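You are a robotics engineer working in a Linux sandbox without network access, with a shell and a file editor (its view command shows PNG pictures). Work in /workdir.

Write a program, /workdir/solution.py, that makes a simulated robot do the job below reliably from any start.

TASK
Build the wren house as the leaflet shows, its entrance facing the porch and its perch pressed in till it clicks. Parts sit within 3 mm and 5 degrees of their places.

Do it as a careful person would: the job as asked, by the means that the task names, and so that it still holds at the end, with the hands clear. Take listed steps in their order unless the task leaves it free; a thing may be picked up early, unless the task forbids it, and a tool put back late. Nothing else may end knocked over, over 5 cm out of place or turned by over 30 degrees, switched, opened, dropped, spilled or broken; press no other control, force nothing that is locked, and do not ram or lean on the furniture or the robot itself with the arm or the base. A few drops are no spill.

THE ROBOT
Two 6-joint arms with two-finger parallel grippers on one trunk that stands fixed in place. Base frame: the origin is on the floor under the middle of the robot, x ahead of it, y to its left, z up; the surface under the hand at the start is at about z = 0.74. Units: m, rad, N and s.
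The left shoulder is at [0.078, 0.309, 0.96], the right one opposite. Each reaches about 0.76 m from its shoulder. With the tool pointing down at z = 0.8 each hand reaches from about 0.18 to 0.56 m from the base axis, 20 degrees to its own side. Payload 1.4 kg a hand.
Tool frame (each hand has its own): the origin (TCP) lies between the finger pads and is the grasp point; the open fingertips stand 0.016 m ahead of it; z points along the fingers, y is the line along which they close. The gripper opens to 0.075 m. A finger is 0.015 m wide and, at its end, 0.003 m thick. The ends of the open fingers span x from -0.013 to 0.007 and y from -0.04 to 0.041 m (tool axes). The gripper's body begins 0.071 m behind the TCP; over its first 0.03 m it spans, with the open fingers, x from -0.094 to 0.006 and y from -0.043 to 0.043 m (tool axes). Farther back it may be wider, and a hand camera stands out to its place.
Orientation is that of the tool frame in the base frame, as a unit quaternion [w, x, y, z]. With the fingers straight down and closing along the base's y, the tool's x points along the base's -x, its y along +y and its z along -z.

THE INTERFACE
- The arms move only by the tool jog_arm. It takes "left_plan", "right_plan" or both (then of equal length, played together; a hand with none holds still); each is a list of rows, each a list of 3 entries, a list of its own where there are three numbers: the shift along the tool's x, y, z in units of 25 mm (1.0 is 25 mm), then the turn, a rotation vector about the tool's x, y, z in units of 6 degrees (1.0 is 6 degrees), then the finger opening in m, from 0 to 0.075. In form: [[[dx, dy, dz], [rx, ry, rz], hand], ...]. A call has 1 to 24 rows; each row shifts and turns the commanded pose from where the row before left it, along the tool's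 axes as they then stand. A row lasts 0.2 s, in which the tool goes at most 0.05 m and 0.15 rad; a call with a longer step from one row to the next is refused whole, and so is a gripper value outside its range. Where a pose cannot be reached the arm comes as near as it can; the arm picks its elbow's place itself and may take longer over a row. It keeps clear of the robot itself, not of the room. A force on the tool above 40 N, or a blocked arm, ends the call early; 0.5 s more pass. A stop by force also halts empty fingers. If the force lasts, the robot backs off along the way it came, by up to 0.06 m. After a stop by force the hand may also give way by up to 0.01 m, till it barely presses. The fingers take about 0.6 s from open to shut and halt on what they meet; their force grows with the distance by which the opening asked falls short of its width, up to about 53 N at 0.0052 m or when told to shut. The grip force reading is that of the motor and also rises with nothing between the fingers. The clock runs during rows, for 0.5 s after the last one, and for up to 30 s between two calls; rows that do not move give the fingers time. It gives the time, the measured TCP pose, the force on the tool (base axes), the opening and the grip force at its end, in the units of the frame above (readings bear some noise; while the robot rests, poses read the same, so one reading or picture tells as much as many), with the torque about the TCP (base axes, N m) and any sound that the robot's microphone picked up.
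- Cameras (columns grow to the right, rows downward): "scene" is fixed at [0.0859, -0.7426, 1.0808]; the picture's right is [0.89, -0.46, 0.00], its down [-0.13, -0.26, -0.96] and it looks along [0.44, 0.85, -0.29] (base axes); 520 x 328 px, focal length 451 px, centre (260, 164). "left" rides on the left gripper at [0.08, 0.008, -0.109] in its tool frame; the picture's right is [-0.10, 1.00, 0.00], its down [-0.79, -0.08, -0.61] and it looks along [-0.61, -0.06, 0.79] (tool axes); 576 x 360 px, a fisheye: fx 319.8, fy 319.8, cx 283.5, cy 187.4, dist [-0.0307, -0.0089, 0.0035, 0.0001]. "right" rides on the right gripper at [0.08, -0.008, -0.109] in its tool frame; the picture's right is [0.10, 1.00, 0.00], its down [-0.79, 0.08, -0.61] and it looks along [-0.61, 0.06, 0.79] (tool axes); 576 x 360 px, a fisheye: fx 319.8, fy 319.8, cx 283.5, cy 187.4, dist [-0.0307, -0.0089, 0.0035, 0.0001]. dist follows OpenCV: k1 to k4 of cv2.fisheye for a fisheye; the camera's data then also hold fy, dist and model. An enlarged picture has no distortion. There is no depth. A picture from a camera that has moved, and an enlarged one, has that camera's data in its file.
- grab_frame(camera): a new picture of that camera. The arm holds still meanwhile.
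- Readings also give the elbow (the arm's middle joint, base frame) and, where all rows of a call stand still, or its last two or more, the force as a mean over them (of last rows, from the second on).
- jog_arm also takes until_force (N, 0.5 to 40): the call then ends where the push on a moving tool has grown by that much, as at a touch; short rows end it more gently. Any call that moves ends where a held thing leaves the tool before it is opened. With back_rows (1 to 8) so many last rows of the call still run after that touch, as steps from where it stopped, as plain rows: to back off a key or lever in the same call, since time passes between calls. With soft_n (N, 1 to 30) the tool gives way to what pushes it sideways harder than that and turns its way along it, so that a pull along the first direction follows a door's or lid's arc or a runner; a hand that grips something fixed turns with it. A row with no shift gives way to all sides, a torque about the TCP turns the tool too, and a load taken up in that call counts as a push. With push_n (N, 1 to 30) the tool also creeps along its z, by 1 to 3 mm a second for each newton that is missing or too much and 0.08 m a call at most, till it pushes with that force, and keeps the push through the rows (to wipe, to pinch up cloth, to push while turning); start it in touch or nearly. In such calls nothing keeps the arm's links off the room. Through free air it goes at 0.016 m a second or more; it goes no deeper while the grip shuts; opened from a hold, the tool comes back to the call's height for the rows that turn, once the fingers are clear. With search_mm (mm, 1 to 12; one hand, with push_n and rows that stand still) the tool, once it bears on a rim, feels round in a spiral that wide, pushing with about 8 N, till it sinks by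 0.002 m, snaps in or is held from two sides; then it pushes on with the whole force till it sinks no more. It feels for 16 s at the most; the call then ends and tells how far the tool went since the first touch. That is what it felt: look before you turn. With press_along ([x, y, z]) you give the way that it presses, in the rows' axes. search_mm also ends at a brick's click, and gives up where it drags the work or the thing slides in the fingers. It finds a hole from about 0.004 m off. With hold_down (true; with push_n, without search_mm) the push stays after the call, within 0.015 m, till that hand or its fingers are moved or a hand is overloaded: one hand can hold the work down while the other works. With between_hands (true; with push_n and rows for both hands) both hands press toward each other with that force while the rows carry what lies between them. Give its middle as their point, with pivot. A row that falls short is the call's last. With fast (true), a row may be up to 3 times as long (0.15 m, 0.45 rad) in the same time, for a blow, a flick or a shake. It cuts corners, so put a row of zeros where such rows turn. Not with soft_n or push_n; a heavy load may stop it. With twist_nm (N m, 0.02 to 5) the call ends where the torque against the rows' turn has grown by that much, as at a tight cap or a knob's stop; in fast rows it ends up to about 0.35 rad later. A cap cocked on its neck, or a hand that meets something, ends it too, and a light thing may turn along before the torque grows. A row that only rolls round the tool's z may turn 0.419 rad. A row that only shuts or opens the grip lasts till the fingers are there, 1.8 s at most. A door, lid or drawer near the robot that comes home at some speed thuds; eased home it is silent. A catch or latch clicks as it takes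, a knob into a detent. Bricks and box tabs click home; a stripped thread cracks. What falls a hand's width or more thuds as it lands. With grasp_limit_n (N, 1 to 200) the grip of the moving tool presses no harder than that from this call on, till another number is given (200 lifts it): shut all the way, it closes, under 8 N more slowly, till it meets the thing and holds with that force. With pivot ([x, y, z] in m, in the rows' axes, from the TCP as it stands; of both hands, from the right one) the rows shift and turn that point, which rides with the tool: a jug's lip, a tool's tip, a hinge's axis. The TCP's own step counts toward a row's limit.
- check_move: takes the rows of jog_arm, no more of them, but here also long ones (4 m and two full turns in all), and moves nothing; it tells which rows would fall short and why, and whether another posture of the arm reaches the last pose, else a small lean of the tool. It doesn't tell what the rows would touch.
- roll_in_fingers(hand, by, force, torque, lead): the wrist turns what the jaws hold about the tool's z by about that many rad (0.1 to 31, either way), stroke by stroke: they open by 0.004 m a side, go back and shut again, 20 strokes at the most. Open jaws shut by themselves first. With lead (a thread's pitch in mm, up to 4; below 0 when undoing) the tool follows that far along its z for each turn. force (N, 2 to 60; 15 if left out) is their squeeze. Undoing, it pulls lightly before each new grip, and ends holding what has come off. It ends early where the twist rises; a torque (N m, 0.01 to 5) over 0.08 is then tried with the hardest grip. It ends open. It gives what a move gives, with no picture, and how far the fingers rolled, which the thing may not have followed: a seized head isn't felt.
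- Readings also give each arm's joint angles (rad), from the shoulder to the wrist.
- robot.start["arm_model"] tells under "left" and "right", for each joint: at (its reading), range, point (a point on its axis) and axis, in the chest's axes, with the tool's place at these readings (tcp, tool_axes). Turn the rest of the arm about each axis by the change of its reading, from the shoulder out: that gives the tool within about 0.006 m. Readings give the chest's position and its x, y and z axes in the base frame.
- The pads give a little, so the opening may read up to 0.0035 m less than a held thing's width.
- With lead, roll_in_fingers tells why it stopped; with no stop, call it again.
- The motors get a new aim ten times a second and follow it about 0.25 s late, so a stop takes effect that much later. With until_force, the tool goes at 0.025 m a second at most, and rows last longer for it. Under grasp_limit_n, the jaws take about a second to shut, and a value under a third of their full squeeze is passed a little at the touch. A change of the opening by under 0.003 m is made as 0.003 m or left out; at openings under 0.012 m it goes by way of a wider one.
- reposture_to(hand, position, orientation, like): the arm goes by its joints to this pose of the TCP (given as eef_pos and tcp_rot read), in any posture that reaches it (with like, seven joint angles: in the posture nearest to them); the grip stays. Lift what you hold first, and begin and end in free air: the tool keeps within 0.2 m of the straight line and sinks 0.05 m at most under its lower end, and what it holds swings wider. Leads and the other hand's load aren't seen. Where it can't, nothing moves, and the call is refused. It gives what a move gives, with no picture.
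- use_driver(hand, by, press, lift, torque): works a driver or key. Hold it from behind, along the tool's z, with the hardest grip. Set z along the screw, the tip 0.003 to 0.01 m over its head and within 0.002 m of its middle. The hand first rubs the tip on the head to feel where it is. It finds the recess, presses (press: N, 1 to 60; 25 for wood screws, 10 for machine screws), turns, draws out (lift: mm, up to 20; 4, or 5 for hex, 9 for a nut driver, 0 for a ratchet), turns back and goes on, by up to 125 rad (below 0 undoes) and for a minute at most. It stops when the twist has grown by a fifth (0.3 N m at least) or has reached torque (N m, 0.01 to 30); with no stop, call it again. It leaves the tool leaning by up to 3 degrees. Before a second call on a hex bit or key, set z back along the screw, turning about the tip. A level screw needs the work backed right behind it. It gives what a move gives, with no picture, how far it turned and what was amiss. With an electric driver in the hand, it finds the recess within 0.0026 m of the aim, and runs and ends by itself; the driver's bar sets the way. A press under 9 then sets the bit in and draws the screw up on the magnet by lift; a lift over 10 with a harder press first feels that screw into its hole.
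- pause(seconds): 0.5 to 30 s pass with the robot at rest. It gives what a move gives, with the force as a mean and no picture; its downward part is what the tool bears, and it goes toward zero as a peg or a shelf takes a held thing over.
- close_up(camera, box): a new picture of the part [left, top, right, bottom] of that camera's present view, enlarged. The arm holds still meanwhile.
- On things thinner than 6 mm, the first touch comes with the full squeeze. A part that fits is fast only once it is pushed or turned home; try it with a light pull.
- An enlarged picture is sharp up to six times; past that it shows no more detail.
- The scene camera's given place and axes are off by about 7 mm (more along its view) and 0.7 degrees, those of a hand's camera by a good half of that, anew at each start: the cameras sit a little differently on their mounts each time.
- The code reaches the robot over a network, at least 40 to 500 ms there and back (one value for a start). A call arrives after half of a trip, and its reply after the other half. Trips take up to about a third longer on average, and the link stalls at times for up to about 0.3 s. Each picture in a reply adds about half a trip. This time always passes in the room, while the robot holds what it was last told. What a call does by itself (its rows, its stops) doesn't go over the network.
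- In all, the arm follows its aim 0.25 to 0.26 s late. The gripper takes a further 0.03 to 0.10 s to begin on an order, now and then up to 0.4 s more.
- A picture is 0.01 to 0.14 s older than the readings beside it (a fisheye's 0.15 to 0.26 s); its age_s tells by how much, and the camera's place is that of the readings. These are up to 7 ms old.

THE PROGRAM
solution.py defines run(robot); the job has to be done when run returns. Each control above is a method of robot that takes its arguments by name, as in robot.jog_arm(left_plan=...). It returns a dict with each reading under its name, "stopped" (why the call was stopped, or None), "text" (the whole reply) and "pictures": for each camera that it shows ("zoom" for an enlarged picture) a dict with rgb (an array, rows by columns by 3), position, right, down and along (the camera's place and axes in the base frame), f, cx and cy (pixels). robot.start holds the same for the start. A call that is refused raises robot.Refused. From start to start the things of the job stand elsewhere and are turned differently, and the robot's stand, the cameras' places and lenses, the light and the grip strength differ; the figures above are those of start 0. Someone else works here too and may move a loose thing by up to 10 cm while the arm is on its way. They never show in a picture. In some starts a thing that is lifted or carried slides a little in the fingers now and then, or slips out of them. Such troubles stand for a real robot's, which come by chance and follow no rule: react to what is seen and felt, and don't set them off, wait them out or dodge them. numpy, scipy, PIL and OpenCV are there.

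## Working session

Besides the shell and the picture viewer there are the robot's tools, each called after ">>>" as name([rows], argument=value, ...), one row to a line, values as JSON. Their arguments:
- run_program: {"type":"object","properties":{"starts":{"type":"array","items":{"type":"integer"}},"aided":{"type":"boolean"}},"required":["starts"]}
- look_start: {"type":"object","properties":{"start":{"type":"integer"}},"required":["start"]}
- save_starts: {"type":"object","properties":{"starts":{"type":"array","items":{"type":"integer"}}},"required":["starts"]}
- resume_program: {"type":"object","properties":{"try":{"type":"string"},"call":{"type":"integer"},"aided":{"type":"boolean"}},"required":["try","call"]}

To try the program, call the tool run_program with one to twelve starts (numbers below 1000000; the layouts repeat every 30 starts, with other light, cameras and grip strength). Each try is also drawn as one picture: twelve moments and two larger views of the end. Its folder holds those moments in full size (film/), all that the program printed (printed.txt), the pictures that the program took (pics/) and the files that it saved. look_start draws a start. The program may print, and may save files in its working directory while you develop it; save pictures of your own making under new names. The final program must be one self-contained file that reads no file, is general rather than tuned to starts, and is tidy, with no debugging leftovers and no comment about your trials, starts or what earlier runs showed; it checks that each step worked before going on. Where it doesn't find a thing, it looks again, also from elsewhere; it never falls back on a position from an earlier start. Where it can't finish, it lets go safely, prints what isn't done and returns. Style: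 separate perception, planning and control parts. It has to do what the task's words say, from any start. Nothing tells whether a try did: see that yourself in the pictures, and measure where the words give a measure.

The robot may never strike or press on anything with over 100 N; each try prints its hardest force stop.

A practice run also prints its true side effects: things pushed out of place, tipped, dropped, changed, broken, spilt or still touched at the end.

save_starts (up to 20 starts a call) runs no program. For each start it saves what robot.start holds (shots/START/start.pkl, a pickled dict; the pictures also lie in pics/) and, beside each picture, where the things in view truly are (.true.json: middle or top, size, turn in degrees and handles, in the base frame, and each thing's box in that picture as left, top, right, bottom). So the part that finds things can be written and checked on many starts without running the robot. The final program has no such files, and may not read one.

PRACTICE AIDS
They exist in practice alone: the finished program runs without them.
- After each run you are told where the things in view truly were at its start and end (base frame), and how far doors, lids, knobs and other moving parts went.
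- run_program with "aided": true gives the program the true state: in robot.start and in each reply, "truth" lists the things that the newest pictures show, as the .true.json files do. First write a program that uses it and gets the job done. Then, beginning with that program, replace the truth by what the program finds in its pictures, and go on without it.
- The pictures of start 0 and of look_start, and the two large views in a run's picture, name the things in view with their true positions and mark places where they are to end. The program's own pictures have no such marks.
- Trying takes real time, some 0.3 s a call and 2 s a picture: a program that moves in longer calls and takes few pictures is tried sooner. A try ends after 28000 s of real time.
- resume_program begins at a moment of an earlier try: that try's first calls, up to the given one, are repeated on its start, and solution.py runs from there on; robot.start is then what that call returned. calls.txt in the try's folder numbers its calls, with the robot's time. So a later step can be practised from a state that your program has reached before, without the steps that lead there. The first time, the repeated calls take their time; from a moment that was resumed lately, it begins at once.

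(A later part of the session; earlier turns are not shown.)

```bash
cd /workdir; cat src/g_control.py; cat dev/hooks.py
```

```text
from f_plan import *

# ======================================================================================================================
# Control: the arms, the fingers and the cameras
# ======================================================================================================================

OPEN, SHUT = 0.075, 0.0
FINGER_BOX = [118, 60, 458, 330]


def read_pose(reply, hand):
    w, x, y, z = reply[hand + "_tcp_rot"]
    return pose(Rotation.from_quat([x, y, z, w]).as_matrix(), reply[hand + "_eef_pos"])


class Drive:
    """The lost motion in an arm's joints: friction holds a motor back from its command, and play a link from its
    motor, whose angle is read."""

    FRICTION = np.radians([0.05, 0.17, 0.08, 0.23, 0.3, 0.22])
    PLAY = np.radians([0.15, 0.04, 0.01, 0.01, 0.04, 0.03])

    def __init__(self, reading):
        self.reading, self.drag, self.slack = reading, np.zeros(6), np.zeros(6)

    @property
    def angles(self):
        return self.reading - self.slack

    def steps(self, path):
        """The steps of the command that take the links along a path of angles."""
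        steps, lost = np.diff(np.vstack([self.angles, path]), axis=0), self.drag + self.slack
        for step in steps:
            more = (np.sign(step) * (self.FRICTION + self.PLAY) - lost) * np.minimum(np.abs(step) / np.radians(0.04), 1)
            lost += more
            step += more
        return steps

    def note(self, reading, steps=()):
        """Takes in a reading and the steps that the command has made since the last one."""
        motions = np.zeros((len(steps) + 1, 6))
        for motion, step in zip(motions, steps):
            drag = np.clip(self.drag + step, -self.FRICTION, self.FRICTION)
            motion[:], self.drag = step - (drag - self.drag), drag
        surplus, shares = reading - self.reading - motions.sum(0), np.abs(motions) + 1e-9
        for motion in motions + surplus * shares / shares.sum(0):
            self.slack = np.clip(self.slack + motion, -self.PLAY, self.PLAY)
        self.reading, self.drag = reading, np.clip(self.drag - surplus / 2, -self.FRICTION, self.FRICTION)


class Control:
    """Talks to the robot and passes its readings on to the scene. The poses that it is given are true ones."""

    def __init__(self, robot):
        self.robot, start = robot, robot.start
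        self.mounts = {hand: inv(read_pose(start, hand)) @ camera_of(start["pictures"][hand]) for hand in HANDS}
        lenses = {hand: View(start["pictures"][hand], (0, 0), hand, None, OPEN) for hand in HANDS}
        self.scene = Scene({hand: Kinematics(start, hand) for hand in HANDS}, self.mounts, lenses)
        self.first_pictures = {hand: [start["pictures"][hand]] for hand in HANDS}
        self.casts, self.clicked = {}, False
        self.openings = {hand: float(np.clip(start[hand + "_finger_gap"], SHUT, OPEN)) for hand in HANDS}
        self.drives = {hand: Drive(self.scene.arms[hand].inverse(read_pose(start, hand))[0]) for hand in HANDS}
        self._note(start, {})

    def _note(self, reply, steps):
        self.reply = reply
        self._listen(reply)
        for hand, drive in self.drives.items():
            drive.note(self.scene.arms[hand].inverse(read_pose(reply, hand))[0], steps.get(hand, ()))
            if reply.get("stopped"):
                drive.drag[:] = 0
            self.scene.arm_moved(hand, drive.angles)
            self.scene.gap[hand] = max(reply[hand + "_finger_gap"], 0.0)

    def _listen(self, reply):
        self.clicked = self.clicked or bool(re.search("heard:.*(snap|click)", reply.get("text", "")))

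    def jog(self, commands, **options):
        """One call, which takes the command of each hand named from the first of its joint angles through the others."""
        plans = {}
        for hand, angles in commands.items():
            tools = self.scene.arms[hand].forward(angles)
            twists = np.array([twist_of(step) for step in inv(tools[:-1]) @ tools[1:]]).round(7)
            plans[hand + "_plan"] = [[(x[:3] / 0.025).tolist(), (x[3:] / np.radians(6)).tolist(), self.openings[hand]] for x in twists]
        try:
            reply = self.robot.jog_arm(**plans, **options)
        except self.robot.Refused as refusal:
            raise Setback(f"a move was refused: {refusal}")
        self._note(reply, {} if reply["stopped"] else {hand: np.diff(angles, axis=0) for hand, angles in commands.items()})
        self._check_loads()
        return not reply["stopped"]

    def _play(self, hand, path, **options):
        """Takes an arm along a path of joint angles, one set for each row; tells whether it ran through."""
        drive = self.drives[hand]
        steps = drive.steps(path)
        return all(self.jog({hand: np.cumsum(np.vstack([drive.reading, steps[first:first + 24]]), axis=0)}, **options)
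                   for first in range(0, len(steps), 24))

    def _check_loads(self):
        for hand in HANDS:
            load = self.scene.load(hand)
            if load is not None and self.openings[hand] == SHUT and self.scene.gap[hand] < 0.003:
                self.scene.drop(load)
                raise Setback(f"the {load.shape.name} slipped out of the fingers")

    def follow(self, hand, way):
        """Goes along a route, easing into and out of each of its legs."""
        arm, path = self.scene.arms[hand], []
        longest = np.array([0.03 if self.scene.load(hand) else 0.04, 0.13])
        for a, b in zip(way, way[1:]):
            tools = arm.forward(np.linspace(a, b, 13))
            steps = np.array([twist_of(step) for step in inv(tools[:-1]) @ tools[1:]]).reshape(-1, 2, 3)
            rows = 12 * (np.linalg.norm(steps, axis=2) / longest).max()
            count = np.arange(1, int(np.ceil(rows)) + 3)
            shares = np.minimum(np.minimum(count, count[::-1]), 3)
            path += list(a + np.cumsum(shares)[:, None] / shares.sum() * (b - a))
        if not self._play(hand, path + path[-1:]):
            raise Setback(f"the {hand} arm was stopped on its way: {self.reply['stopped']}")

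    def line(self, hand, tools, step):
        """Joint readings on straight lines through these poses of a tool, at most step apart."""
        now = self.scene.tool(hand)
        poses = []
        for T in tools:
            poses += list(between(now, T, int(max(travel(now, T) / step, apart(now, T)[1] / 6)) + 1))
            now = T
        if self.scene.margin(hand, np.array(poses)).min() < 0.3:
            raise Setback("a straight move is out of reach")
        return self.scene.angles(hand, np.array(poses))

    def move(self, hand, *tools, step=0.012, **options):
        """Goes straight to one pose after another; tells whether nothing stopped it."""
        path = list(self.line(hand, tools, step))
        return self._play(hand, path + path[-1:], **options)

    def settle(self, hand, tool, miss, tolerance):
        """Goes straight to a pose and corrects till miss() is within the tolerance, or nearly so after some tries,
        or till the hand bears on something."""
        for count in range(10):
            if not self.move(hand, tool) or "out of reach" in self.reply["text"]:
                raise Setback(f"the {hand} hand does not get to where it should")
            if miss() < tolerance * (1 + count ** 2 / 30) or (count and np.linalg.norm(self.reply[hand + "_force"]) > 6):
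                break

    def fingers(self, hand, opening):
        opening = float(min(opening, OPEN))
        if opening != self.openings[hand]:
            self.openings[hand] = opening
            self._play(hand, [self.scene.q[hand]])

    def box_round(self, hand, points):
        """The part of a hand's picture that shows these points, or None if that is most of it."""
        lens = self.scene.lenses[hand]
        pixels = lens.project(apply(inv(self.scene.tool(hand) @ self.scene.mounts[hand]), points))
        half = np.maximum((pixels.max(0) - pixels.min(0)).max() / 2 + 30, 90)
        if 2 * half > lens.size[1] - 20:
            return None
        middle = np.clip((pixels.max(0) + pixels.min(0)) / 2, half, lens.size - half)
        return [int(v) for v in np.r_[middle - half, middle + half]]

    def look(self, hand, box=None):
        """A view from a hand's camera, whole or of that box."""
        reply = self.robot.grab_frame(camera=hand) if box is None else self.robot.close_up(camera=hand, box=box)
        self._listen(reply)
        picture = reply["pictures"][hand if box is None else "zoom"]
        if len(self.first_pictures[hand]) < 4:
            self.first_pictures[hand].append(picture)
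            self.casts[hand] = colour_cast(self.first_pictures[hand])
        self.drives[hand].note(self.scene.arms[hand].inverse(camera_of(picture) @ inv(self.mounts[hand]))[0])
        self.scene.arm_moved(hand, self.drives[hand].angles)
        return View(picture, self.casts[hand], hand, self.scene.q[hand], self.scene.gap[hand])


class Squeeze:
    """Hands that push by the softness of their joints, each at a point of its tool's frame and in a direction."""

    def __init__(self, control, pushes):
        self.control, self.scene, self.pushes = control, control.scene, pushes
        self.starts = {hand: self.scene.tool(hand) for hand in pushes}
        self.commands = {hand: self.scene.q[hand] for hand in pushes}

    def _jog(self, commands):
        self.commands.update({hand: angles[-1] for hand, angles in commands.items()})
        if not self.control.jog(commands):
            self.commands = {hand: self.scene.q[hand] for hand in self.pushes}
            if not self.control.clicked:
                raise Setback(f"a push was stopped: {self.control.reply['stopped']}")

    def ground(self, hand):
        """How far a hand has gone in its direction."""
        point, direction = self.pushes[hand]
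        return (apply(self.scene.tool(hand), point) - apply(self.starts[hand], point)) @ direction

    def to(self, newtons):
        """Goes smoothly over to this force. A soft hand strays sideways as it gains ground, so each is led back to the
        line that it began on."""
        commands = {}
        for hand, (point, direction) in self.pushes.items():
            rest = self.scene.angles(hand, pose(None, self.ground(hand) * direction) @ self.starts[hand])
            command = rest + self.scene.arms[hand].give(rest, point, newtons * direction)
            commands[hand] = self.commands[hand] + np.outer([0, 0.25, 0.5, 0.75, 1, 1], command - self.commands[hand])
        self._jog(commands)

    def stir(self, hand, offsets):
        """Keeps up the force while one hand is led through these offsets, which begin and end with none."""
        angles = self.scene.angles(hand, np.array([pose(None, offset) @ self.scene.tool(hand) for offset in offsets]))
        angles += self.commands[hand] - angles[0]
        for first in range(0, len(angles) - 1, 24):
            self._jog({hand: angles[first:first + 25]})
"""Development hooks: log calls, draw fits."""
import sys,time,pickle,traceback,cv2,numpy as np,os
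def wrap(G):
    run0=G['run']; np.set_printoptions(precision=1,suppress=True,linewidth=220)
    def run(robot):
        out=sys.stdout; log=open('log.txt','w',buffering=1); sys.stdout=log; os.makedirs('v',exist_ok=True)
        S={'n':0,'b':None,'calls':0}; MM=1e-3
        def md(x): return np.r_[x[:3]*1e3,np.degrees(x[3:])]
        def nm(a):
            if isinstance(a,G['Thing']): return a.shape.name
            if isinstance(a,G['Shape']): return a.name
            if isinstance(a,str): return a
            if isinstance(a,G['Grip']): return 'grip%s'%md(G['twist_of'](a.tool))
            return ''
        def trace(cls,name):
            f=getattr(cls,name,None)
            if f is None: return
            def g(self,*a,**k):
                S['b']=self; print('%6.1f #%d %s %s'%(self.control.reply['time'],S['calls'],name.upper(),' '.join(nm(x) for x in a)))
                if name in('fetch','deliver','lay_floor','find') and G.get('STOP_AT') and G['STOP_AT'](name,a): raise KeyboardInterrupt
                return f(self,*a,**k)
            setattr(cls,name,g)
        for n,f in list(vars(G['Builder']).items()):
            if callable(f) and n in('survey','find','take','release','lay_down','regrip','hand_over','set_aside','lay_floor','fetch','deliver','insert','press','push','check','watch','withdraw','finish'): trace(G['Builder'],n)
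        depth=G['Fitting'].depth
        def _depth(self):
            d=depth(self); print('   => depth %.1f of %.0f offsets'%(d,self.guided),(self.offsets()*1e3).ravel()); return d
        G['Fitting'].depth=_depth
        attach=G['Scene'].attach
        def _attach(self,part,place):
            print('   => placed',part.shape.name,min((md(G['twist_of'](G['inv'](self.where(self.house)@place@l)@self.where(part))) for l in G['LIKE_TURNS'][part.shape]),key=lambda x:abs(x).sum())); attach(self,part,place)
        G['Scene'].attach=_attach
        note=G['Control']._note
        def _note(self,r,steps):
            q0=dict(self.scene.q); note(self,r,steps); S['calls']+=1
            extra=[l for l in r['text'].split('\n') if not l.startswith(('left_','right_','time','chest','left joints','right joints'))]
            for h in G['HANDS']:
                if h in S.get('hands',()):
                    T=self.scene.tool(h); e=md(G['twist_of'](G['inv'](self.scene.tool(h,S['goal'][h]))@T))
                    print('       %s p%s lag%s F%s gap %.1f %s'%(h[0],T[:3,3]*1e3,e,np.array(r.get(h+'_mean force',r[h+'_force'])),self.scene.gap[h]*1e3,S.get('opt') or ''),(r['stopped'] or '')[:70],' / '.join(e for e in extra if not e.startswith('stopped')))
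        G['Control']._note=_note
        jog=G['Control'].jog
        def _jog(self,commands,**k):
            S['hands']=list(commands); S['opt']='U' if k else ''
            if len(commands)>1: S['goal']={h:self.scene.q[h] for h in commands}
            return jog(self,commands,**k)
        G['Control'].jog=_jog
        play=G['Control']._play
        def _play(self,hand,path,**k):
            S['goal']={hand:np.array(path[-1])}
            return play(self,hand,path,**k)
        G['Control']._play=_play
        weigh=G['Scene']._accept
        def _accept(self,hand,thing,fit):
            S['odd']=-1 if thing.missing else self._weigh(hand,thing,fit)[1]; return weigh(self,hand,thing,fit)
        G['Scene']._accept=_accept
        look=G['Control'].look
        def _look(self,hand,box=None):
            v=look(self,hand,box); v.cast=self.casts[hand]; v.gap=self.scene.gap[hand]; S['n']+=1; S['calls']+=1; v.n=S['n']; v.im=np.clip(v.rgb,0,255).astype(np.uint8).copy(); cv2.imwrite('v/%03d.jpg'%v.n,v.im[...,::-1]); return v
        G['Control'].look=_look
        def draw(f):
            for o in f.outlines:
                v=o.view; miss,w,_=o.match(f.pose,0); px=v.project(G['apply'](o.to_camera@f.pose,o.points))
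                for p,m,ww,c in zip(px,miss,w,o.crease):
                    ok=abs(m)<1.3 and ww>0.03
                    if ok or not c: cv2.circle(v.im,tuple(np.round(np.clip(p,-9e3,9e3)*16).astype(int).tolist()),12,(0,255,0) if ok else (255,0,255),-1,cv2.LINE_AA,4)
                cv2.imwrite('v/%03d.jpg'%v.n,v.im[...,::-1])
        fit0=G['Scene']._fit
        def _fit(self,*a,**k):
            f=fit0(self,*a,**k); S.setdefault('fits',[]).append(f); return f
        G['Scene']._fit=_fit
        def seen(name):
            f0=getattr(G['Scene'],name)
            def g(self,views,thing,*a,**k):
                root=self.root(thing); S['fits']=[]; h=views[0].hand; miss=root.missing
                if name=='sight' and miss: return None
                before=None if root.local is None else G['inv'](self.tool(h,views[0].q))@self.where(root)
                if os.path.exists('/workdir/dev/KEEP') and S['n']>10:
                    pickle.dump(dict(name=name,views=[{k:getattr(v,k) for k in('n','hand','q','cast','gap')} for v in views],state=dump(self),thing=self.things.index(thing)),open('v/%03d_%s_%d.pkl'%(views[0].n,name,self.things.index(thing)),'wb'))
                f=f0(self,views,thing,*a,**k); best=f or max(S['fits'],key=lambda f:f.merit,default=None)
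                d='' if f is None or before is None else md(G['twist_of'](G['inv'](before)@G['inv'](self.tool(h,views[0].q))@self.where(root)))
                if best is not None and (f or name=='sight'): draw(best)
                if best is not None and (best.count>25 or f): print('         v%03d%s %s %s %s %.2f/%d'%(f.outlines[0].view.n if f else views[0].n,(f.outlines[0].view if f else views[0]).hand[0],name,root.shape.name,'ok' if f else 'FAIL',best.share,best.count),d,'s%.0f'%S.get('odd',0) if f else '')
                return f
            setattr(G['Scene'],name,g)
        def dump(sc):
            return dict(errors=sc.errors,cov=sc.covariance,q=sc.q,gap=sc.gap,mounts=sc.mounts,things=[(t.on if not isinstance(t.on,G['Thing']) else sc.things.index(t.on),t.local,t.missing) for t in sc.things],fallen=[t.fallen for t in sc.things])
        for n in('sight','search','search_wide'): seen(n)
        ff=G['Scene'].find_fingers
        def find_fingers(self,v):
            m=self.mounts[v.hand]; r=ff(self,v); print('         v%03d fingers'%v.n,r,md(G['twist_of'](G['inv'](m)@self.mounts[v.hand]))); return r
        G['Scene'].find_fingers=find_fingers
        def say(*a,**k):
            print('!!',*a,**k); print(*a,file=out,**k)
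        G['print']=say
        def attempt(self,action,*a):
            try: action(*a)
            except G['Setback'] as e: self.setback=e; say(e); return False
            return True
        G['Builder'].attempt=attempt
        if os.path.exists('/workdir/dev/DROP'):
            import json
            conf=json.load(open('/workdir/dev/DROP')); rng=np.random.default_rng(abs(hash(os.path.basename(os.getcwd())))%2**32); done=set(); follow=G['Control'].follow
            def _follow(self,hand,way):
                load=self.scene.load(hand)
                if load is not None and id(load) not in done and self.scene.load(G['OTHER'][hand]) is None:
                    done.add(id(load))
                    if rng.random()<conf.get(load.shape.name,0):
                        u=rng.uniform(0.15,1)*(len(way)-1); k=int(u); follow(self,hand,np.vstack([way[:k+1],way[k]+(u-k)*(way[k+1]-way[k])]))
                        print('   => DROP',load.shape.name,self.scene.where(load)[:3,3]*1e3); self.fingers(hand,self.scene.gap[hand]+0.012); self._play(hand,[self.scene.q[hand]]*3); self.fingers(hand,0.0)
                follow(self,hand,way)
            G['Control'].follow=_follow
        pickle.dump(robot.start,open('start.pkl','wb'))
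        t0=time.process_time()
        try: run0(robot)
        except KeyboardInterrupt: pass
        except Exception: traceback.print_exc(file=log); print(traceback.format_exc()[-300:],file=out)
        if S['b']:
            sc=S['b'].scene; pickle.dump(dump(sc),open('end.pkl','wb'))
            print('errors',{h:np.degrees(sc.errors[h][:12]) for h in sc.errors},'cpu',time.process_time()-t0)
        sys.stdout=out
    return run
```

```bash
cd /workdir; sed -n 292,312p src/f_plan.py; cat src/d_scene.py
```

```text
    # ---- taking and placing

    def picking(self, hand, shape, T, bodies):
        """For each like turn and grip, the cost of taking a part that lies at T."""
        grips = GRIPS[shape]
        tools = T @ LIKE_TURNS[shape][:, None] @ grips.tools
        return self.rate(hand, tools, LIFT @ tools, grips.openings, bodies) + grips.costs

    def placing(self, hand, part, places, tools, widths):
        """For each seat in these places and each of these grips, the cost of putting a part in."""
        house, (seats, hovers) = self.scene.where(self.scene.house), place_poses(part.shape, places)
        return self.rate(hand, house @ seats[:, None] @ tools, house @ hovers[:, None] @ tools, let_go(widths),
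                         self.scene.bodies(part))

    def place_costs(self, part, place):
        """For each hand and grip, the cost of putting a part into a place."""
        grips = GRIPS[part.shape]
        return np.array([self.placing(hand, part, [place], grips.tools, grips.widths).min(0) for hand in HANDS])

    def seat(self, part, place):
from c_vision import *
from e_reach import *

# ======================================================================================================================
# Perception: where the things and the hands truly are
# ======================================================================================================================


SLIPS = [shift(z=11 + slid) @ turn("y", turned) @ shift(z=-11) for slid in (0, 8) for turned in (-10, 10, -24, 24)]


class Thing:
    """A thing of the job. local is its pose in the frame of what it is on: None, another thing, or a hand's name.

    A missing thing is no longer at that pose, or has not been found yet; a fallen one may lie in any way.
    """

    def __init__(self, shape, on=None, local=None):
        self.shape, self.on, self.local, self.rows = shape, on, local, None
        self.missing, self.fallen = local is None, False

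    @property
    def held(self):
        return self.on in HANDS


class Scene:
    """One Kalman filter for the errors of both arms' readings and for the poses of the things.

    An arm's error has five parts: joint offsets, sag under the arm's weight, a small wander that is forgotten as
    the arm moves on, a shift of its base, and a twist of its tool.
    """

    OFFSET, SAG, WANDER, BASE, TOOL = slice(0, 6), slice(6, 12), slice(12, 18), slice(18, 21), slice(21, 27)
    USUAL_SAG = np.radians([0, 0.1, 0.15, 1.0, 1.0, 0])
    ARM_DOUBT = np.r_[np.radians([1.5, 1.5, 1.5, 2.5, 2.5, 2.5]), np.radians([0, 0.15, 0.2, 0.6, 0.6, 0]),
                      np.radians([0.06, 0.06, 0.08, 0.15, 0.15, 0.15]), np.array([2, 2, 4]) * MM,
                      np.array([1.5, 1.5, 1.5]) * MM, np.radians([0.4, 0.4, 0.4])]
    SIGHT_DOUBT = doubt(0.15, 0.08)
    SURPRISE = 40.0

    def __init__(self, arms, mounts, lenses):
        self.arms, self.mounts, self.lenses = arms, dict(mounts), lenses
        self.house, self.rack, self.tray, self.leaflet = (Thing(shape) for shape in (FLOOR, RACK, TRAY, LEAFLET))
        self.parts = [Thing(shape, self.rack, slot) for shape, slot in RACK_SLOTS]
        self.parts += [Thing(shape) for shape in (PANEL, PANEL, BEAM, PERCH)]
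        self.things = [self.house, self.rack, self.tray, self.leaflet] + self.parts
        self.things += [Thing(BLOCK, self.tray, BLOCK_SPOT), Thing(BORDER, self.tray, SAME)]
        size = len(self.ARM_DOUBT)
        self.arm_rows = {hand: np.arange(size) + k * size for k, hand in enumerate(HANDS)}
        for k, thing in enumerate(self.things):
            thing.rows = np.arange(6) + 2 * size + 6 * k
        self.covariance = np.diag(np.r_[self.ARM_DOUBT, self.ARM_DOUBT, np.ones(6 * len(self.things))] ** 2)
        self.errors = {hand: np.zeros(size) for hand in HANDS}
        for errors in self.errors.values():
            errors[self.SAG] = self.USUAL_SAG
        self.q, self.gap = {}, {}

    # ---- the arms

    def bias(self, hand, q):
        e = self.errors[hand]
        return e[self.OFFSET] + e[self.WANDER] + e[self.SAG] * self.arms[hand].sag(q)

    def tool(self, hand, q=None):
        """The true pose of a tool when its joints read q."""
        q, e = self.q[hand] if q is None else q, self.errors[hand]
        return pose(None, e[self.BASE]) @ self.arms[hand].forward(q + self.bias(hand, q)) @ twist(e[self.TOOL])

    def posture(self, hand, tools):
        e = self.errors[hand]
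        return self.arms[hand].inverse(pose(None, -e[self.BASE]) @ tools @ inv(twist(e[self.TOOL])))

    def angles(self, hand, tools):
        """The readings at which a tool truly has these poses."""
        true = self.posture(hand, tools)[0]
        return true - self.bias(hand, true - self.bias(hand, true))

    def margin(self, hand, tools):
        """About how many degrees these poses of a tool leave to the ends of its arm's joints."""
        arm, (true, bend) = self.arms[hand], self.posture(hand, tools)
        read = true - self.bias(hand, Kinematics.WORKING)
        return np.degrees(np.min([arm.margin(read), arm.margin(true) + 0.03, bend], axis=0))

    def arm_moved(self, hand, q):
        if hand in self.q:
            kept = np.exp(-np.linalg.norm(q - self.q[hand]) / 0.4)
            rows = self.arm_rows[hand][self.WANDER]
            self.errors[hand][self.WANDER] *= kept
            self.covariance[rows] *= kept
            self.covariance[:, rows] *= kept
            self.covariance[rows, rows] += (1 - kept ** 2) * self.ARM_DOUBT[self.WANDER] ** 2
        self.q[hand] = q

    def _tool_slopes(self, hand):
        """How the twist of a tool changes with each of its arm's errors."""
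        q, arm = self.q[hand], self.arms[hand]
        true = q + self.bias(hand, q)
        T = arm.forward(true)
        joints = np.array([twist_of(D) for D in inv(T) @ arm.forward(true + 1e-6 * np.eye(6))]).T / 1e-6
        return np.c_[joints, joints * arm.sag(q), joints, np.r_[T[:3, :3].T, np.zeros((3, 3))], np.eye(6)]

    def place_views(self, views):
        for view in views:
            view.tool = self.tool(view.hand, view.q)
            view.camera = view.tool @ self.mounts[view.hand]

    def find_fingers(self, view):
        """Measures how a camera sits on its hand from a picture of the open fingers; tells whether that worked."""
        group, given = [(view.fingers, SAME)], inv(self.mounts[view.hand])
        view.camera, view.tool = SAME, None
        fit = Fit([view], group, align_by_colour(view, group, given, 5.5), doubt(8, 0.4), reach=24, prior=given)
        if fit.share > 0.75:
            self.mounts[view.hand] = inv(fit.pose)
        return fit.share > 0.75

    # ---- the things

    def where(self, thing):
        if thing.on is None or thing.local is None:
            return thing.local
        frame = self.tool(thing.on) if thing.held else self.where(thing.on)
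        return None if frame is None else frame @ thing.local

    def load(self, hand):
        return next((thing for thing in self.things if thing.on == hand), None)

    def root(self, thing):
        return thing.on if isinstance(thing.on, Thing) else thing

    def group(self, thing):
        return [(thing.shape, SAME)] + [(other.shape, other.local) for other in self.things if other.on is thing]

    def bodies(self, *but):
        """(shape, pose) of all things whose place is known, but for these and what is on them."""
        found = [(thing.shape, self.where(thing)) for thing in self.things
                 if not any(other is thing or other is thing.on for other in but if other is not None)]
        return [(shape, T) for shape, T in found if T is not None]

    def put(self, thing, on, T, covariance):
        """Gives a thing a new pose T in the base frame and forgets how it was tied to other estimates."""
        thing.on, thing.local, thing.missing = on, SAME, False
        thing.local = inv(self.where(thing)) @ T
        self.covariance[thing.rows] = 0
        self.covariance[:, thing.rows] = 0
        self.covariance[np.ix_(thing.rows, thing.rows)] = covariance

    def attach(self, part, place):
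        part.on, part.local = self.house, place

    def lose(self, thing):
        if thing.local is not None:
            self.put(thing, None, self.where(thing), doubt(50, 30))
        thing.missing = True

    def drop(self, thing):
        """A thing has fallen out of a hand; till it is found it is taken to lie straight below."""
        T = self.where(thing)
        fall = apply(T, thing.shape.skin)[:, 2].min() - self.support(T[:3, 3]) * MM
        self.put(thing, None, pose(None, (0, 0, -max(fall, 0))) @ T, doubt(50, 30))
        thing.missing = thing.fallen = True

    def grasp(self, thing, hand, grip):
        """The fingers have shut on a thing, with the tool near the pose grip in its frame, and squared it between them."""
        off = twist_of(inv(self.tool(hand)) @ self.where(thing) @ grip) * [1, 0, 1, 0, 1, 0]
        self.put(thing, hand, self.tool(hand) @ twist(off) @ inv(grip), np.zeros((6, 6)))
        self.loosen_load(hand, 1.2, 0.7)
        thing.fallen = False

    def loosen_house(self, mm):
        """Allows for the house's having been pushed by about so many mm."""
        self.covariance[np.ix_(self.house.rows, self.house.rows)] += doubt((mm, mm, 0), (0, 0, mm / 2))

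    def loosen_load(self, hand, mm, across=0.1):
        """Allows for a load's having slid and turned between the pads by about so many mm, and a little across them."""
        load = self.load(hand)
        C = carry_over(load.local)
        self.covariance[np.ix_(load.rows, load.rows)] += C @ doubt((mm, across, mm), (across, 1.7 * mm, across)) @ C.T

    def _sight_slopes(self, hand, thing):
        """How a thing's twist, as a hand's camera sees it, changes with each number in the filter."""
        H = np.zeros((6, len(self.covariance)))
        H[:, thing.rows] = np.eye(6)
        T = self.where(thing)
        for arm, sign in ((hand, -1), (thing.on, 1)):
            if arm in HANDS:
                H[:, self.arm_rows[arm]] += sign * carry_over(inv(self.tool(arm)) @ T) @ self._tool_slopes(arm)
        return H

    def sight_doubt(self, hand, thing):
        H = self._sight_slopes(hand, thing)
        return H @ self.covariance @ H.T + self.SIGHT_DOUBT

    def _weigh(self, hand, thing, fit):
        """The twist from a thing's expected pose to its likeliest one after a fit, and how surprising that is."""
        stiffness = np.linalg.inv(self.sight_doubt(hand, thing))
        seen = twist_of(inv(self.where(thing)) @ fit.pose)
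        x = np.linalg.solve(stiffness + fit.information, fit.information @ seen + fit.pull)
        return x, x @ stiffness @ x + (x - seen) @ fit.information @ (x - seen) - 2 * fit.pull @ (x - seen)

    def _update(self, hand, thing, fit):
        H, stiffness = self._sight_slopes(hand, thing), np.linalg.inv(self.sight_doubt(hand, thing))
        gain = self.covariance @ H.T @ stiffness
        change = gain @ self._weigh(hand, thing, fit)[0]
        self.covariance -= gain @ (np.linalg.inv(stiffness) - np.linalg.inv(stiffness + fit.information)) @ gain.T
        self.covariance = (self.covariance + self.covariance.T) / 2
        for arm in HANDS:
            self.errors[arm] += change[self.arm_rows[arm]]
        for other in self.things:
            if other.local is not None and self.root(other) is other:
                other.local = other.local @ twist(change[other.rows])

    def _accept(self, hand, thing, fit):
        """Takes a fit into the filter: as the thing where it was, else as lying elsewhere, else as at any angle."""
        if not thing.missing and self._weigh(hand, thing, fit)[1] < self.SURPRISE:
            return self._update(hand, thing, fit)
        T = None if thing.held else self.resting_pose(thing, fit.pose)
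        if T is not None:
            self.put(thing, None, T, level_doubt(T, (30, 30, 0.3), (0.15, 0.15, 15)))
        if T is None or self._weigh(hand, thing, fit)[1] > self.SURPRISE:
            self.put(thing, thing.on, fit.pose, doubt(10, 6))
        self._update(hand, thing, fit)

    def support(self, point):
        """The height in mm of what lies under a point: the house's floor, the tray, the rack or the bench."""
        for thing in (self.house, self.tray, self.rack):
            if thing.local is not None and not thing.held:
                local = apply(inv(thing.local), point)
                tops = [c[:, 2].max() for c in thing.shape.corners if ((local > c.min(0)) & (local < c.max(0)))[:2].all()]
                if tops:
                    return BENCH + (RESTS[thing.shape][0][2, 3] + max(tops)) / MM
        return TRAY_TOP if self.tray.local is None else BENCH

    def free_places(self, shape):
        taken = [part.local[:3, 3] for part in self.parts if part.on is self.house and part.shape is shape]
        return [place for place in PLACES[shape] if not any(np.allclose(place[:3, 3], spot) for spot in taken)]

    def sockets(self, thing):
        """The poses in which a part could sit in the rack, in its block or in the house."""
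        if thing not in self.parts:
            return []
        filled = [part.local for part in self.parts if part.on is self.rack]
        sockets = [(self.house, place) for place in self.free_places(thing.shape)]
        sockets += [(self.rack, slot) for shape, slot in RACK_SLOTS if shape is thing.shape and not any(slot is T for T in filled)]
        sockets += [(self.tray, BLOCK_SPOT @ IN_BLOCK)] * (thing.shape is PERCH)
        return [self.where(base) @ T for base, T in sockets if not base.missing]

    def resting_pose(self, thing, T):
        """The pose near T in which a thing would sit in a socket or lie squarely on what is under it, if there is one."""
        for socket in self.sockets(thing):
            if max(apart(socket, T)) < 5:
                return socket
        for rest in RESTS[thing.shape]:
            up = T[:3, :3] @ rest[2, :3]
            if thing.shape is PERCH:
                up = np.cross(T[:3, 0], np.cross((0, 0, 1), T[:3, 0]))
            if up[2] > np.cos(np.radians(10)):
                height = self.support(apply(T, thing.shape.middle)) if thing in self.parts else BENCH
                return pose(rot(np.cross(up, [0, 0, 1])) @ T[:3, :3], np.r_[T[:2, 3], rest[2, 3] + height * MM])
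        return None

    def _fit(self, views, thing, guess, covariance):
        lever = thing.shape.radius * np.sqrt(np.trace(covariance[3:, 3:]))
        pixels = np.sqrt(np.trace(covariance[:3, :3]) + lever ** 2) * views[0].f[0] / np.linalg.norm(
            apply(guess, thing.shape.middle) - views[0].camera[:3, 3])
        return Fit(views, self.group(thing), guess, covariance, self.blinds(views[0].hand, thing), np.clip(2 * pixels, 7, 24))

    def blinds(self, hand, thing):
        """The bodies that may hide a thing from a hand's camera, but for that hand itself."""
        other = OTHER[hand]
        tool, (_, joints, axes) = self.tool(other), self.arms[other].links(self.q[other] + self.bias(other, self.q[other]))
        return self.bodies(thing) + [(hand_shape(round(self.gap[other], 3)), tool), (WRIST, tool), (FOREARM, pose(axes[1], joints[2]))]

    def promise(self, hand, tool, part):
        """The information on a part's pose against the house that a hand's camera would give from a tool pose."""
        lens = self.lenses[hand]
        lens.tool, lens.camera, lens.fingers = tool, tool @ self.mounts[hand], hand_shape(round(self.gap[hand], 3))
        of_part, of_house = (np.linalg.inv(Outline(lens, self.group(thing), self.where(thing), self.blinds(hand, thing)).promise()
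                                           + np.linalg.inv(doubt(20, 20))) for thing in (part, self.house))
        C = carry_over(inv(self.where(self.house)) @ self.where(part))
        return np.linalg.inv(of_part + C @ of_house @ C.T + self.SIGHT_DOUBT)

    def _begin(self, views):
        self.arm_moved(views[0].hand, views[0].q)
        self.place_views(views)

    def sight(self, views, thing, twins=False):
        """Measures a thing near where it is expected, in views from one camera pose. Gives the fit, or None.

        A held board that is seen edge-on would fit in many poses, so such a view may only refine the expected one.
        """
        thing = self.root(thing)
        if thing.missing:
            return None
        self._begin(views)
        hand, expected = views[0].hand, self.where(thing)
        slack = doubt(1.5, 1) if thing.held else level_doubt(expected, (2, 2, 0.3), (0.2, 0.2, 1.5))
        covariance = self.sight_doubt(hand, thing) + slack
        eye = unit(apply(inv(expected), views[0].camera[:3, 3]) - thing.shape.middle)
        edge_on = thing.held and thing.shape in BOARDS and abs(eye[1]) < 0.15
        guesses = [expected] + (twin_poses(thing.shape, expected) if twins else [])
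        fit = best_fit(self._fit(views, thing, guess, covariance) for guess in guesses)
        if fit.share < 0.75 and not edge_on:
            guesses = [align_by_colour(views[0], self.group(thing), expected, 12, self.blinds(hand, thing))]
            guesses += [self.tool(thing.on) @ slip @ thing.local for slip in SLIPS if thing.held and fit.share < 0.6]
            other = best_fit(self._fit(views, thing, guess, covariance + doubt(3, 3)) for guess in guesses)
            fit = best_fit([fit, other]) if other.share > fit.share + 0.1 else fit
        vague = np.trace(covariance[:3, :3]) > (6 * MM) ** 2 and not thing.held
        oddness = 1 if vague else np.clip(self._weigh(hand, thing, fit)[1] / 15 - 1, 0, 1)
        if fit.share < 0.45 + oddness * (0.15 if fit.count > 150 else 0.3) or fit.count < 25 + 20 * oddness:
            return None
        if edge_on and (oddness > 0 or apart(expected, fit.pose)[0] > 6):
            return None
        self._accept(hand, thing, fit)
        return fit

    def lookalikes(self, thing):
        """The bodies that could be taken for a thing by their colour."""
        colours = ("wood", "orange") if thing.shape is PERCH else (self.group(thing)[-1 if thing is self.rack else 0][0].main_colour,)
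        return [(shape, T) for shape, T in self.bodies(thing) if shape.main_colour in colours or shape is LEAFLET]

    def _lying(self, view, thing, rests, tilt):
        """The best good fit of a thing anywhere in a view, lying in one of these ways or tilted by about so many
        degrees from it; or None."""
        group, known = self.group(thing), self.lookalikes(thing)
        anchor, S = group[-1] if thing is self.rack else group[0]
        step, rated, masked = anchor.radius / 10, [], view.covered(known)
        for rest in rests:
            rest = shift(z=BENCH if thing in (self.house, self.rack) else TRAY_TOP - 3) @ rest
            middle = apply(rest @ S, anchor.middle)
            spots = coloured_spots(view, anchor.main_colour, middle[2], step, masked)
            if anchor is PERCH:
                spots = spots[cdist(spots, [near.local[:2, 3] for near in (thing, self.tray) if near.local is not None]).min(1) < 0.25]
            if len(spots) > 12:
                headings = np.arange(0, 180 if thing.shape in (FLOOR, PANEL, BEAM) and abs(rest[2, 2]) > 0.99 else 360, 12)
                rated += rate_poses([view], group, pose(None, -middle * [1, 1, 0]) @ rest, spots, headings, step,
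                                    [body for body in known if body[0] is not BORDER])
        fits = [self._fit([view], thing, T, level_doubt(T, (1.5 * step / MM, 1.5 * step / MM, 4 + tilt), (tilt, tilt, 8)))
                for T in likeliest(rated, step, min((6 if anchor is PERCH else 3) * len(rests), 14))]
        fit = best_fit(fit for fit in fits if view.filling(anchor, fit.pose @ S, masked) > 0.35)
        if fit is None or fit.share < 0.4:
            return None
        fit = best_fit([fit] + [self._fit([view], thing, T, level_doubt(T, 6, (tilt, tilt, 4))) for T in twin_poses(thing.shape, fit.pose)])
        contour = (~Outline(view, group, fit.pose, whole=True).crease).sum()
        if fit.share < 0.65 or fit.count < 0.45 * contour:
            return None
        return self._ring_side(view, thing, fit) if thing.shape is ENTRANCE else fit

    def _ring_side(self, view, gable, fit):
        """Of a fit of the entrance gable and its half turn, the one with the brass ring on the right face; None if the
        view does not show that."""
        eye = unit(apply(inv(fit.pose), view.camera[:3, 3]) - RING)
        ring = apply(fit.pose, RING + spin(1, np.arange(24) * np.pi / 12) @ np.array([17.5, 6 * np.sign(eye[1]), 0]) * MM)
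        ring = ring[view.shows(ring, self.blinds(view.hand, gable))]
        if abs(eye[1]) < 0.3 or len(ring) < 8:
            return None
        bare = sample(view.likeness("red"), view.project(apply(inv(view.camera), ring))[None]).mean() > 0.4
        return fit if bare == (eye[1] > 0) else self._fit([view], gable, fit.pose @ HALF_TURN[1], doubt(2, 1.5))

    def _seated(self, view, thing, socket):
        """The fit of a part in one of its sockets, if that is a good one; else None.

        The perch is hard to tell from its block, but the block shows a dark hole without it.
        """
        fit = self._fit([view], thing, socket, doubt(2, 1.5))
        if thing.shape is not PERCH or socket[2, 0] > -0.9:
            return fit if fit.share > 0.75 and fit.count > 40 else None
        top = apply(socket, np.mgrid[0:1, -12:13:3, -12:13:3].reshape(3, -1).T * MM)
        light = sample(view.rgb, view.project(apply(inv(view.camera), top))[None])[0].max(1)
        return fit if view.shows(top, self.bodies(thing)).all() and light.min() > 0.4 * np.median(light) and fit.share > 0.5 else None

    def search(self, views, thing, sockets=()):
        """Looks for a thing in each of the views: in these sockets, then all over. Gives the best fit, or None."""
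        self.place_views(views)
        ways = [(RESTS[thing.shape], 2), (leanings(thing.shape), 12)] if thing.fallen else [(RESTS[thing.shape][:1], 2)]
        fit = (best_fit(self._seated(view, thing, socket) for view in views for socket in sockets)
               or best_fit(self._lying(view, thing, *way) for view in views for way in ways))
        if fit is not None:
            self._begin([fit.outlines[0].view])
            self._accept(fit.outlines[0].view.hand, thing, fit)
        return fit

    def search_wide(self, views, thing, middle, spread, headings, step):
        """Looks for the tray or the leaflet round a spot, in views from several poses, none of which may show all of it."""
        self.place_views(views)
        spots = middle + np.mgrid[-spread:spread:step, -spread:spread:step].reshape(2, -1).T
        rated = rate_poses(views, [(thing.shape, SAME)], shift(z=BENCH) @ RESTS[thing.shape][0], spots,
                           range(*headings, 6), step, self.bodies(thing))
        fits = [Fit(views, self.group(thing), G, level_doubt(G, (15, 15, 1), (0.3, 0.3, 5)), self.bodies(thing), reach=24)
                for T in likeliest(rated, step, 3) for G in [T] + twin_poses(thing.shape, T)]
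        fit = max(fits, key=lambda f: f.count, default=None)
        if fit is None or fit.share < 0.3 or fit.count < 30:
            return None
        self.put(thing, None, fit.pose, level_doubt(fit.pose, (3, 3, 0.5), (0.2, 0.2, 1)))
        return fit

    def take_stock(self, views):
        """Finds all the things in views from several poses: first those that show how the arms err."""
        present, roof = dict(self.q), [part for part in self.parts if part.shape in (PANEL, BEAM)]
        left, right = ([view for view in views if view.hand == hand] for hand in HANDS)

        def measure(thing, first):
            fit = self.search(first, thing) if thing.missing else None
            for view in first + [view for view in views if view not in first]:
                if fit is None or view is not fit.outlines[0].view:
                    self.sight([view], thing)

        measure(self.house, right + left)
        measure(self.rack, left)
        for part in roof:
            measure(part, right)
        spots = [part.local[:2, 3] for part in roof if not part.missing]
        if spots and self.tray.missing:
            self.search_wide(right, self.tray, np.mean(spots, axis=0), 0.12, (0, 180), 0.012)
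        if self.leaflet.missing:
            self.search_wide(views, self.leaflet, np.array([0.66, 0.05]), 0.26, (-120, -59), 0.02)
        if not self.tray.missing:
            measure(self.tray, right)
            perch = self.parts[-1]
            if perch.missing:
                self.search(right, perch, self.sockets(perch)[-1:])
        for hand, q in present.items():
            self.arm_moved(hand, q)


def best_fit(fits):
    return max((fit for fit in fits if fit is not None), key=lambda fit: fit.merit, default=None)


def level_doubt(T, mm, degrees):
    """doubt, with the figures given along the base's axes, for a thing at T."""
    turned = np.kron(np.eye(2), T[:3, :3].T)
    return turned @ doubt(mm, degrees) @ turned.T


def twin_poses(shape, T):
    """The poses in which a lying shape looks much, but not quite, as at T."""
    middle = pose(None, shape.middle)
    turns = {FLOOR: (90, 180, 270), PANEL: (180,), PERCH: (180,), TRAY: (180,)}.get(shape, ()) * int(abs(T[2, 0]) < 0.9)
    return [T @ middle @ turn("z", a) @ inv(middle) for a in turns]
```

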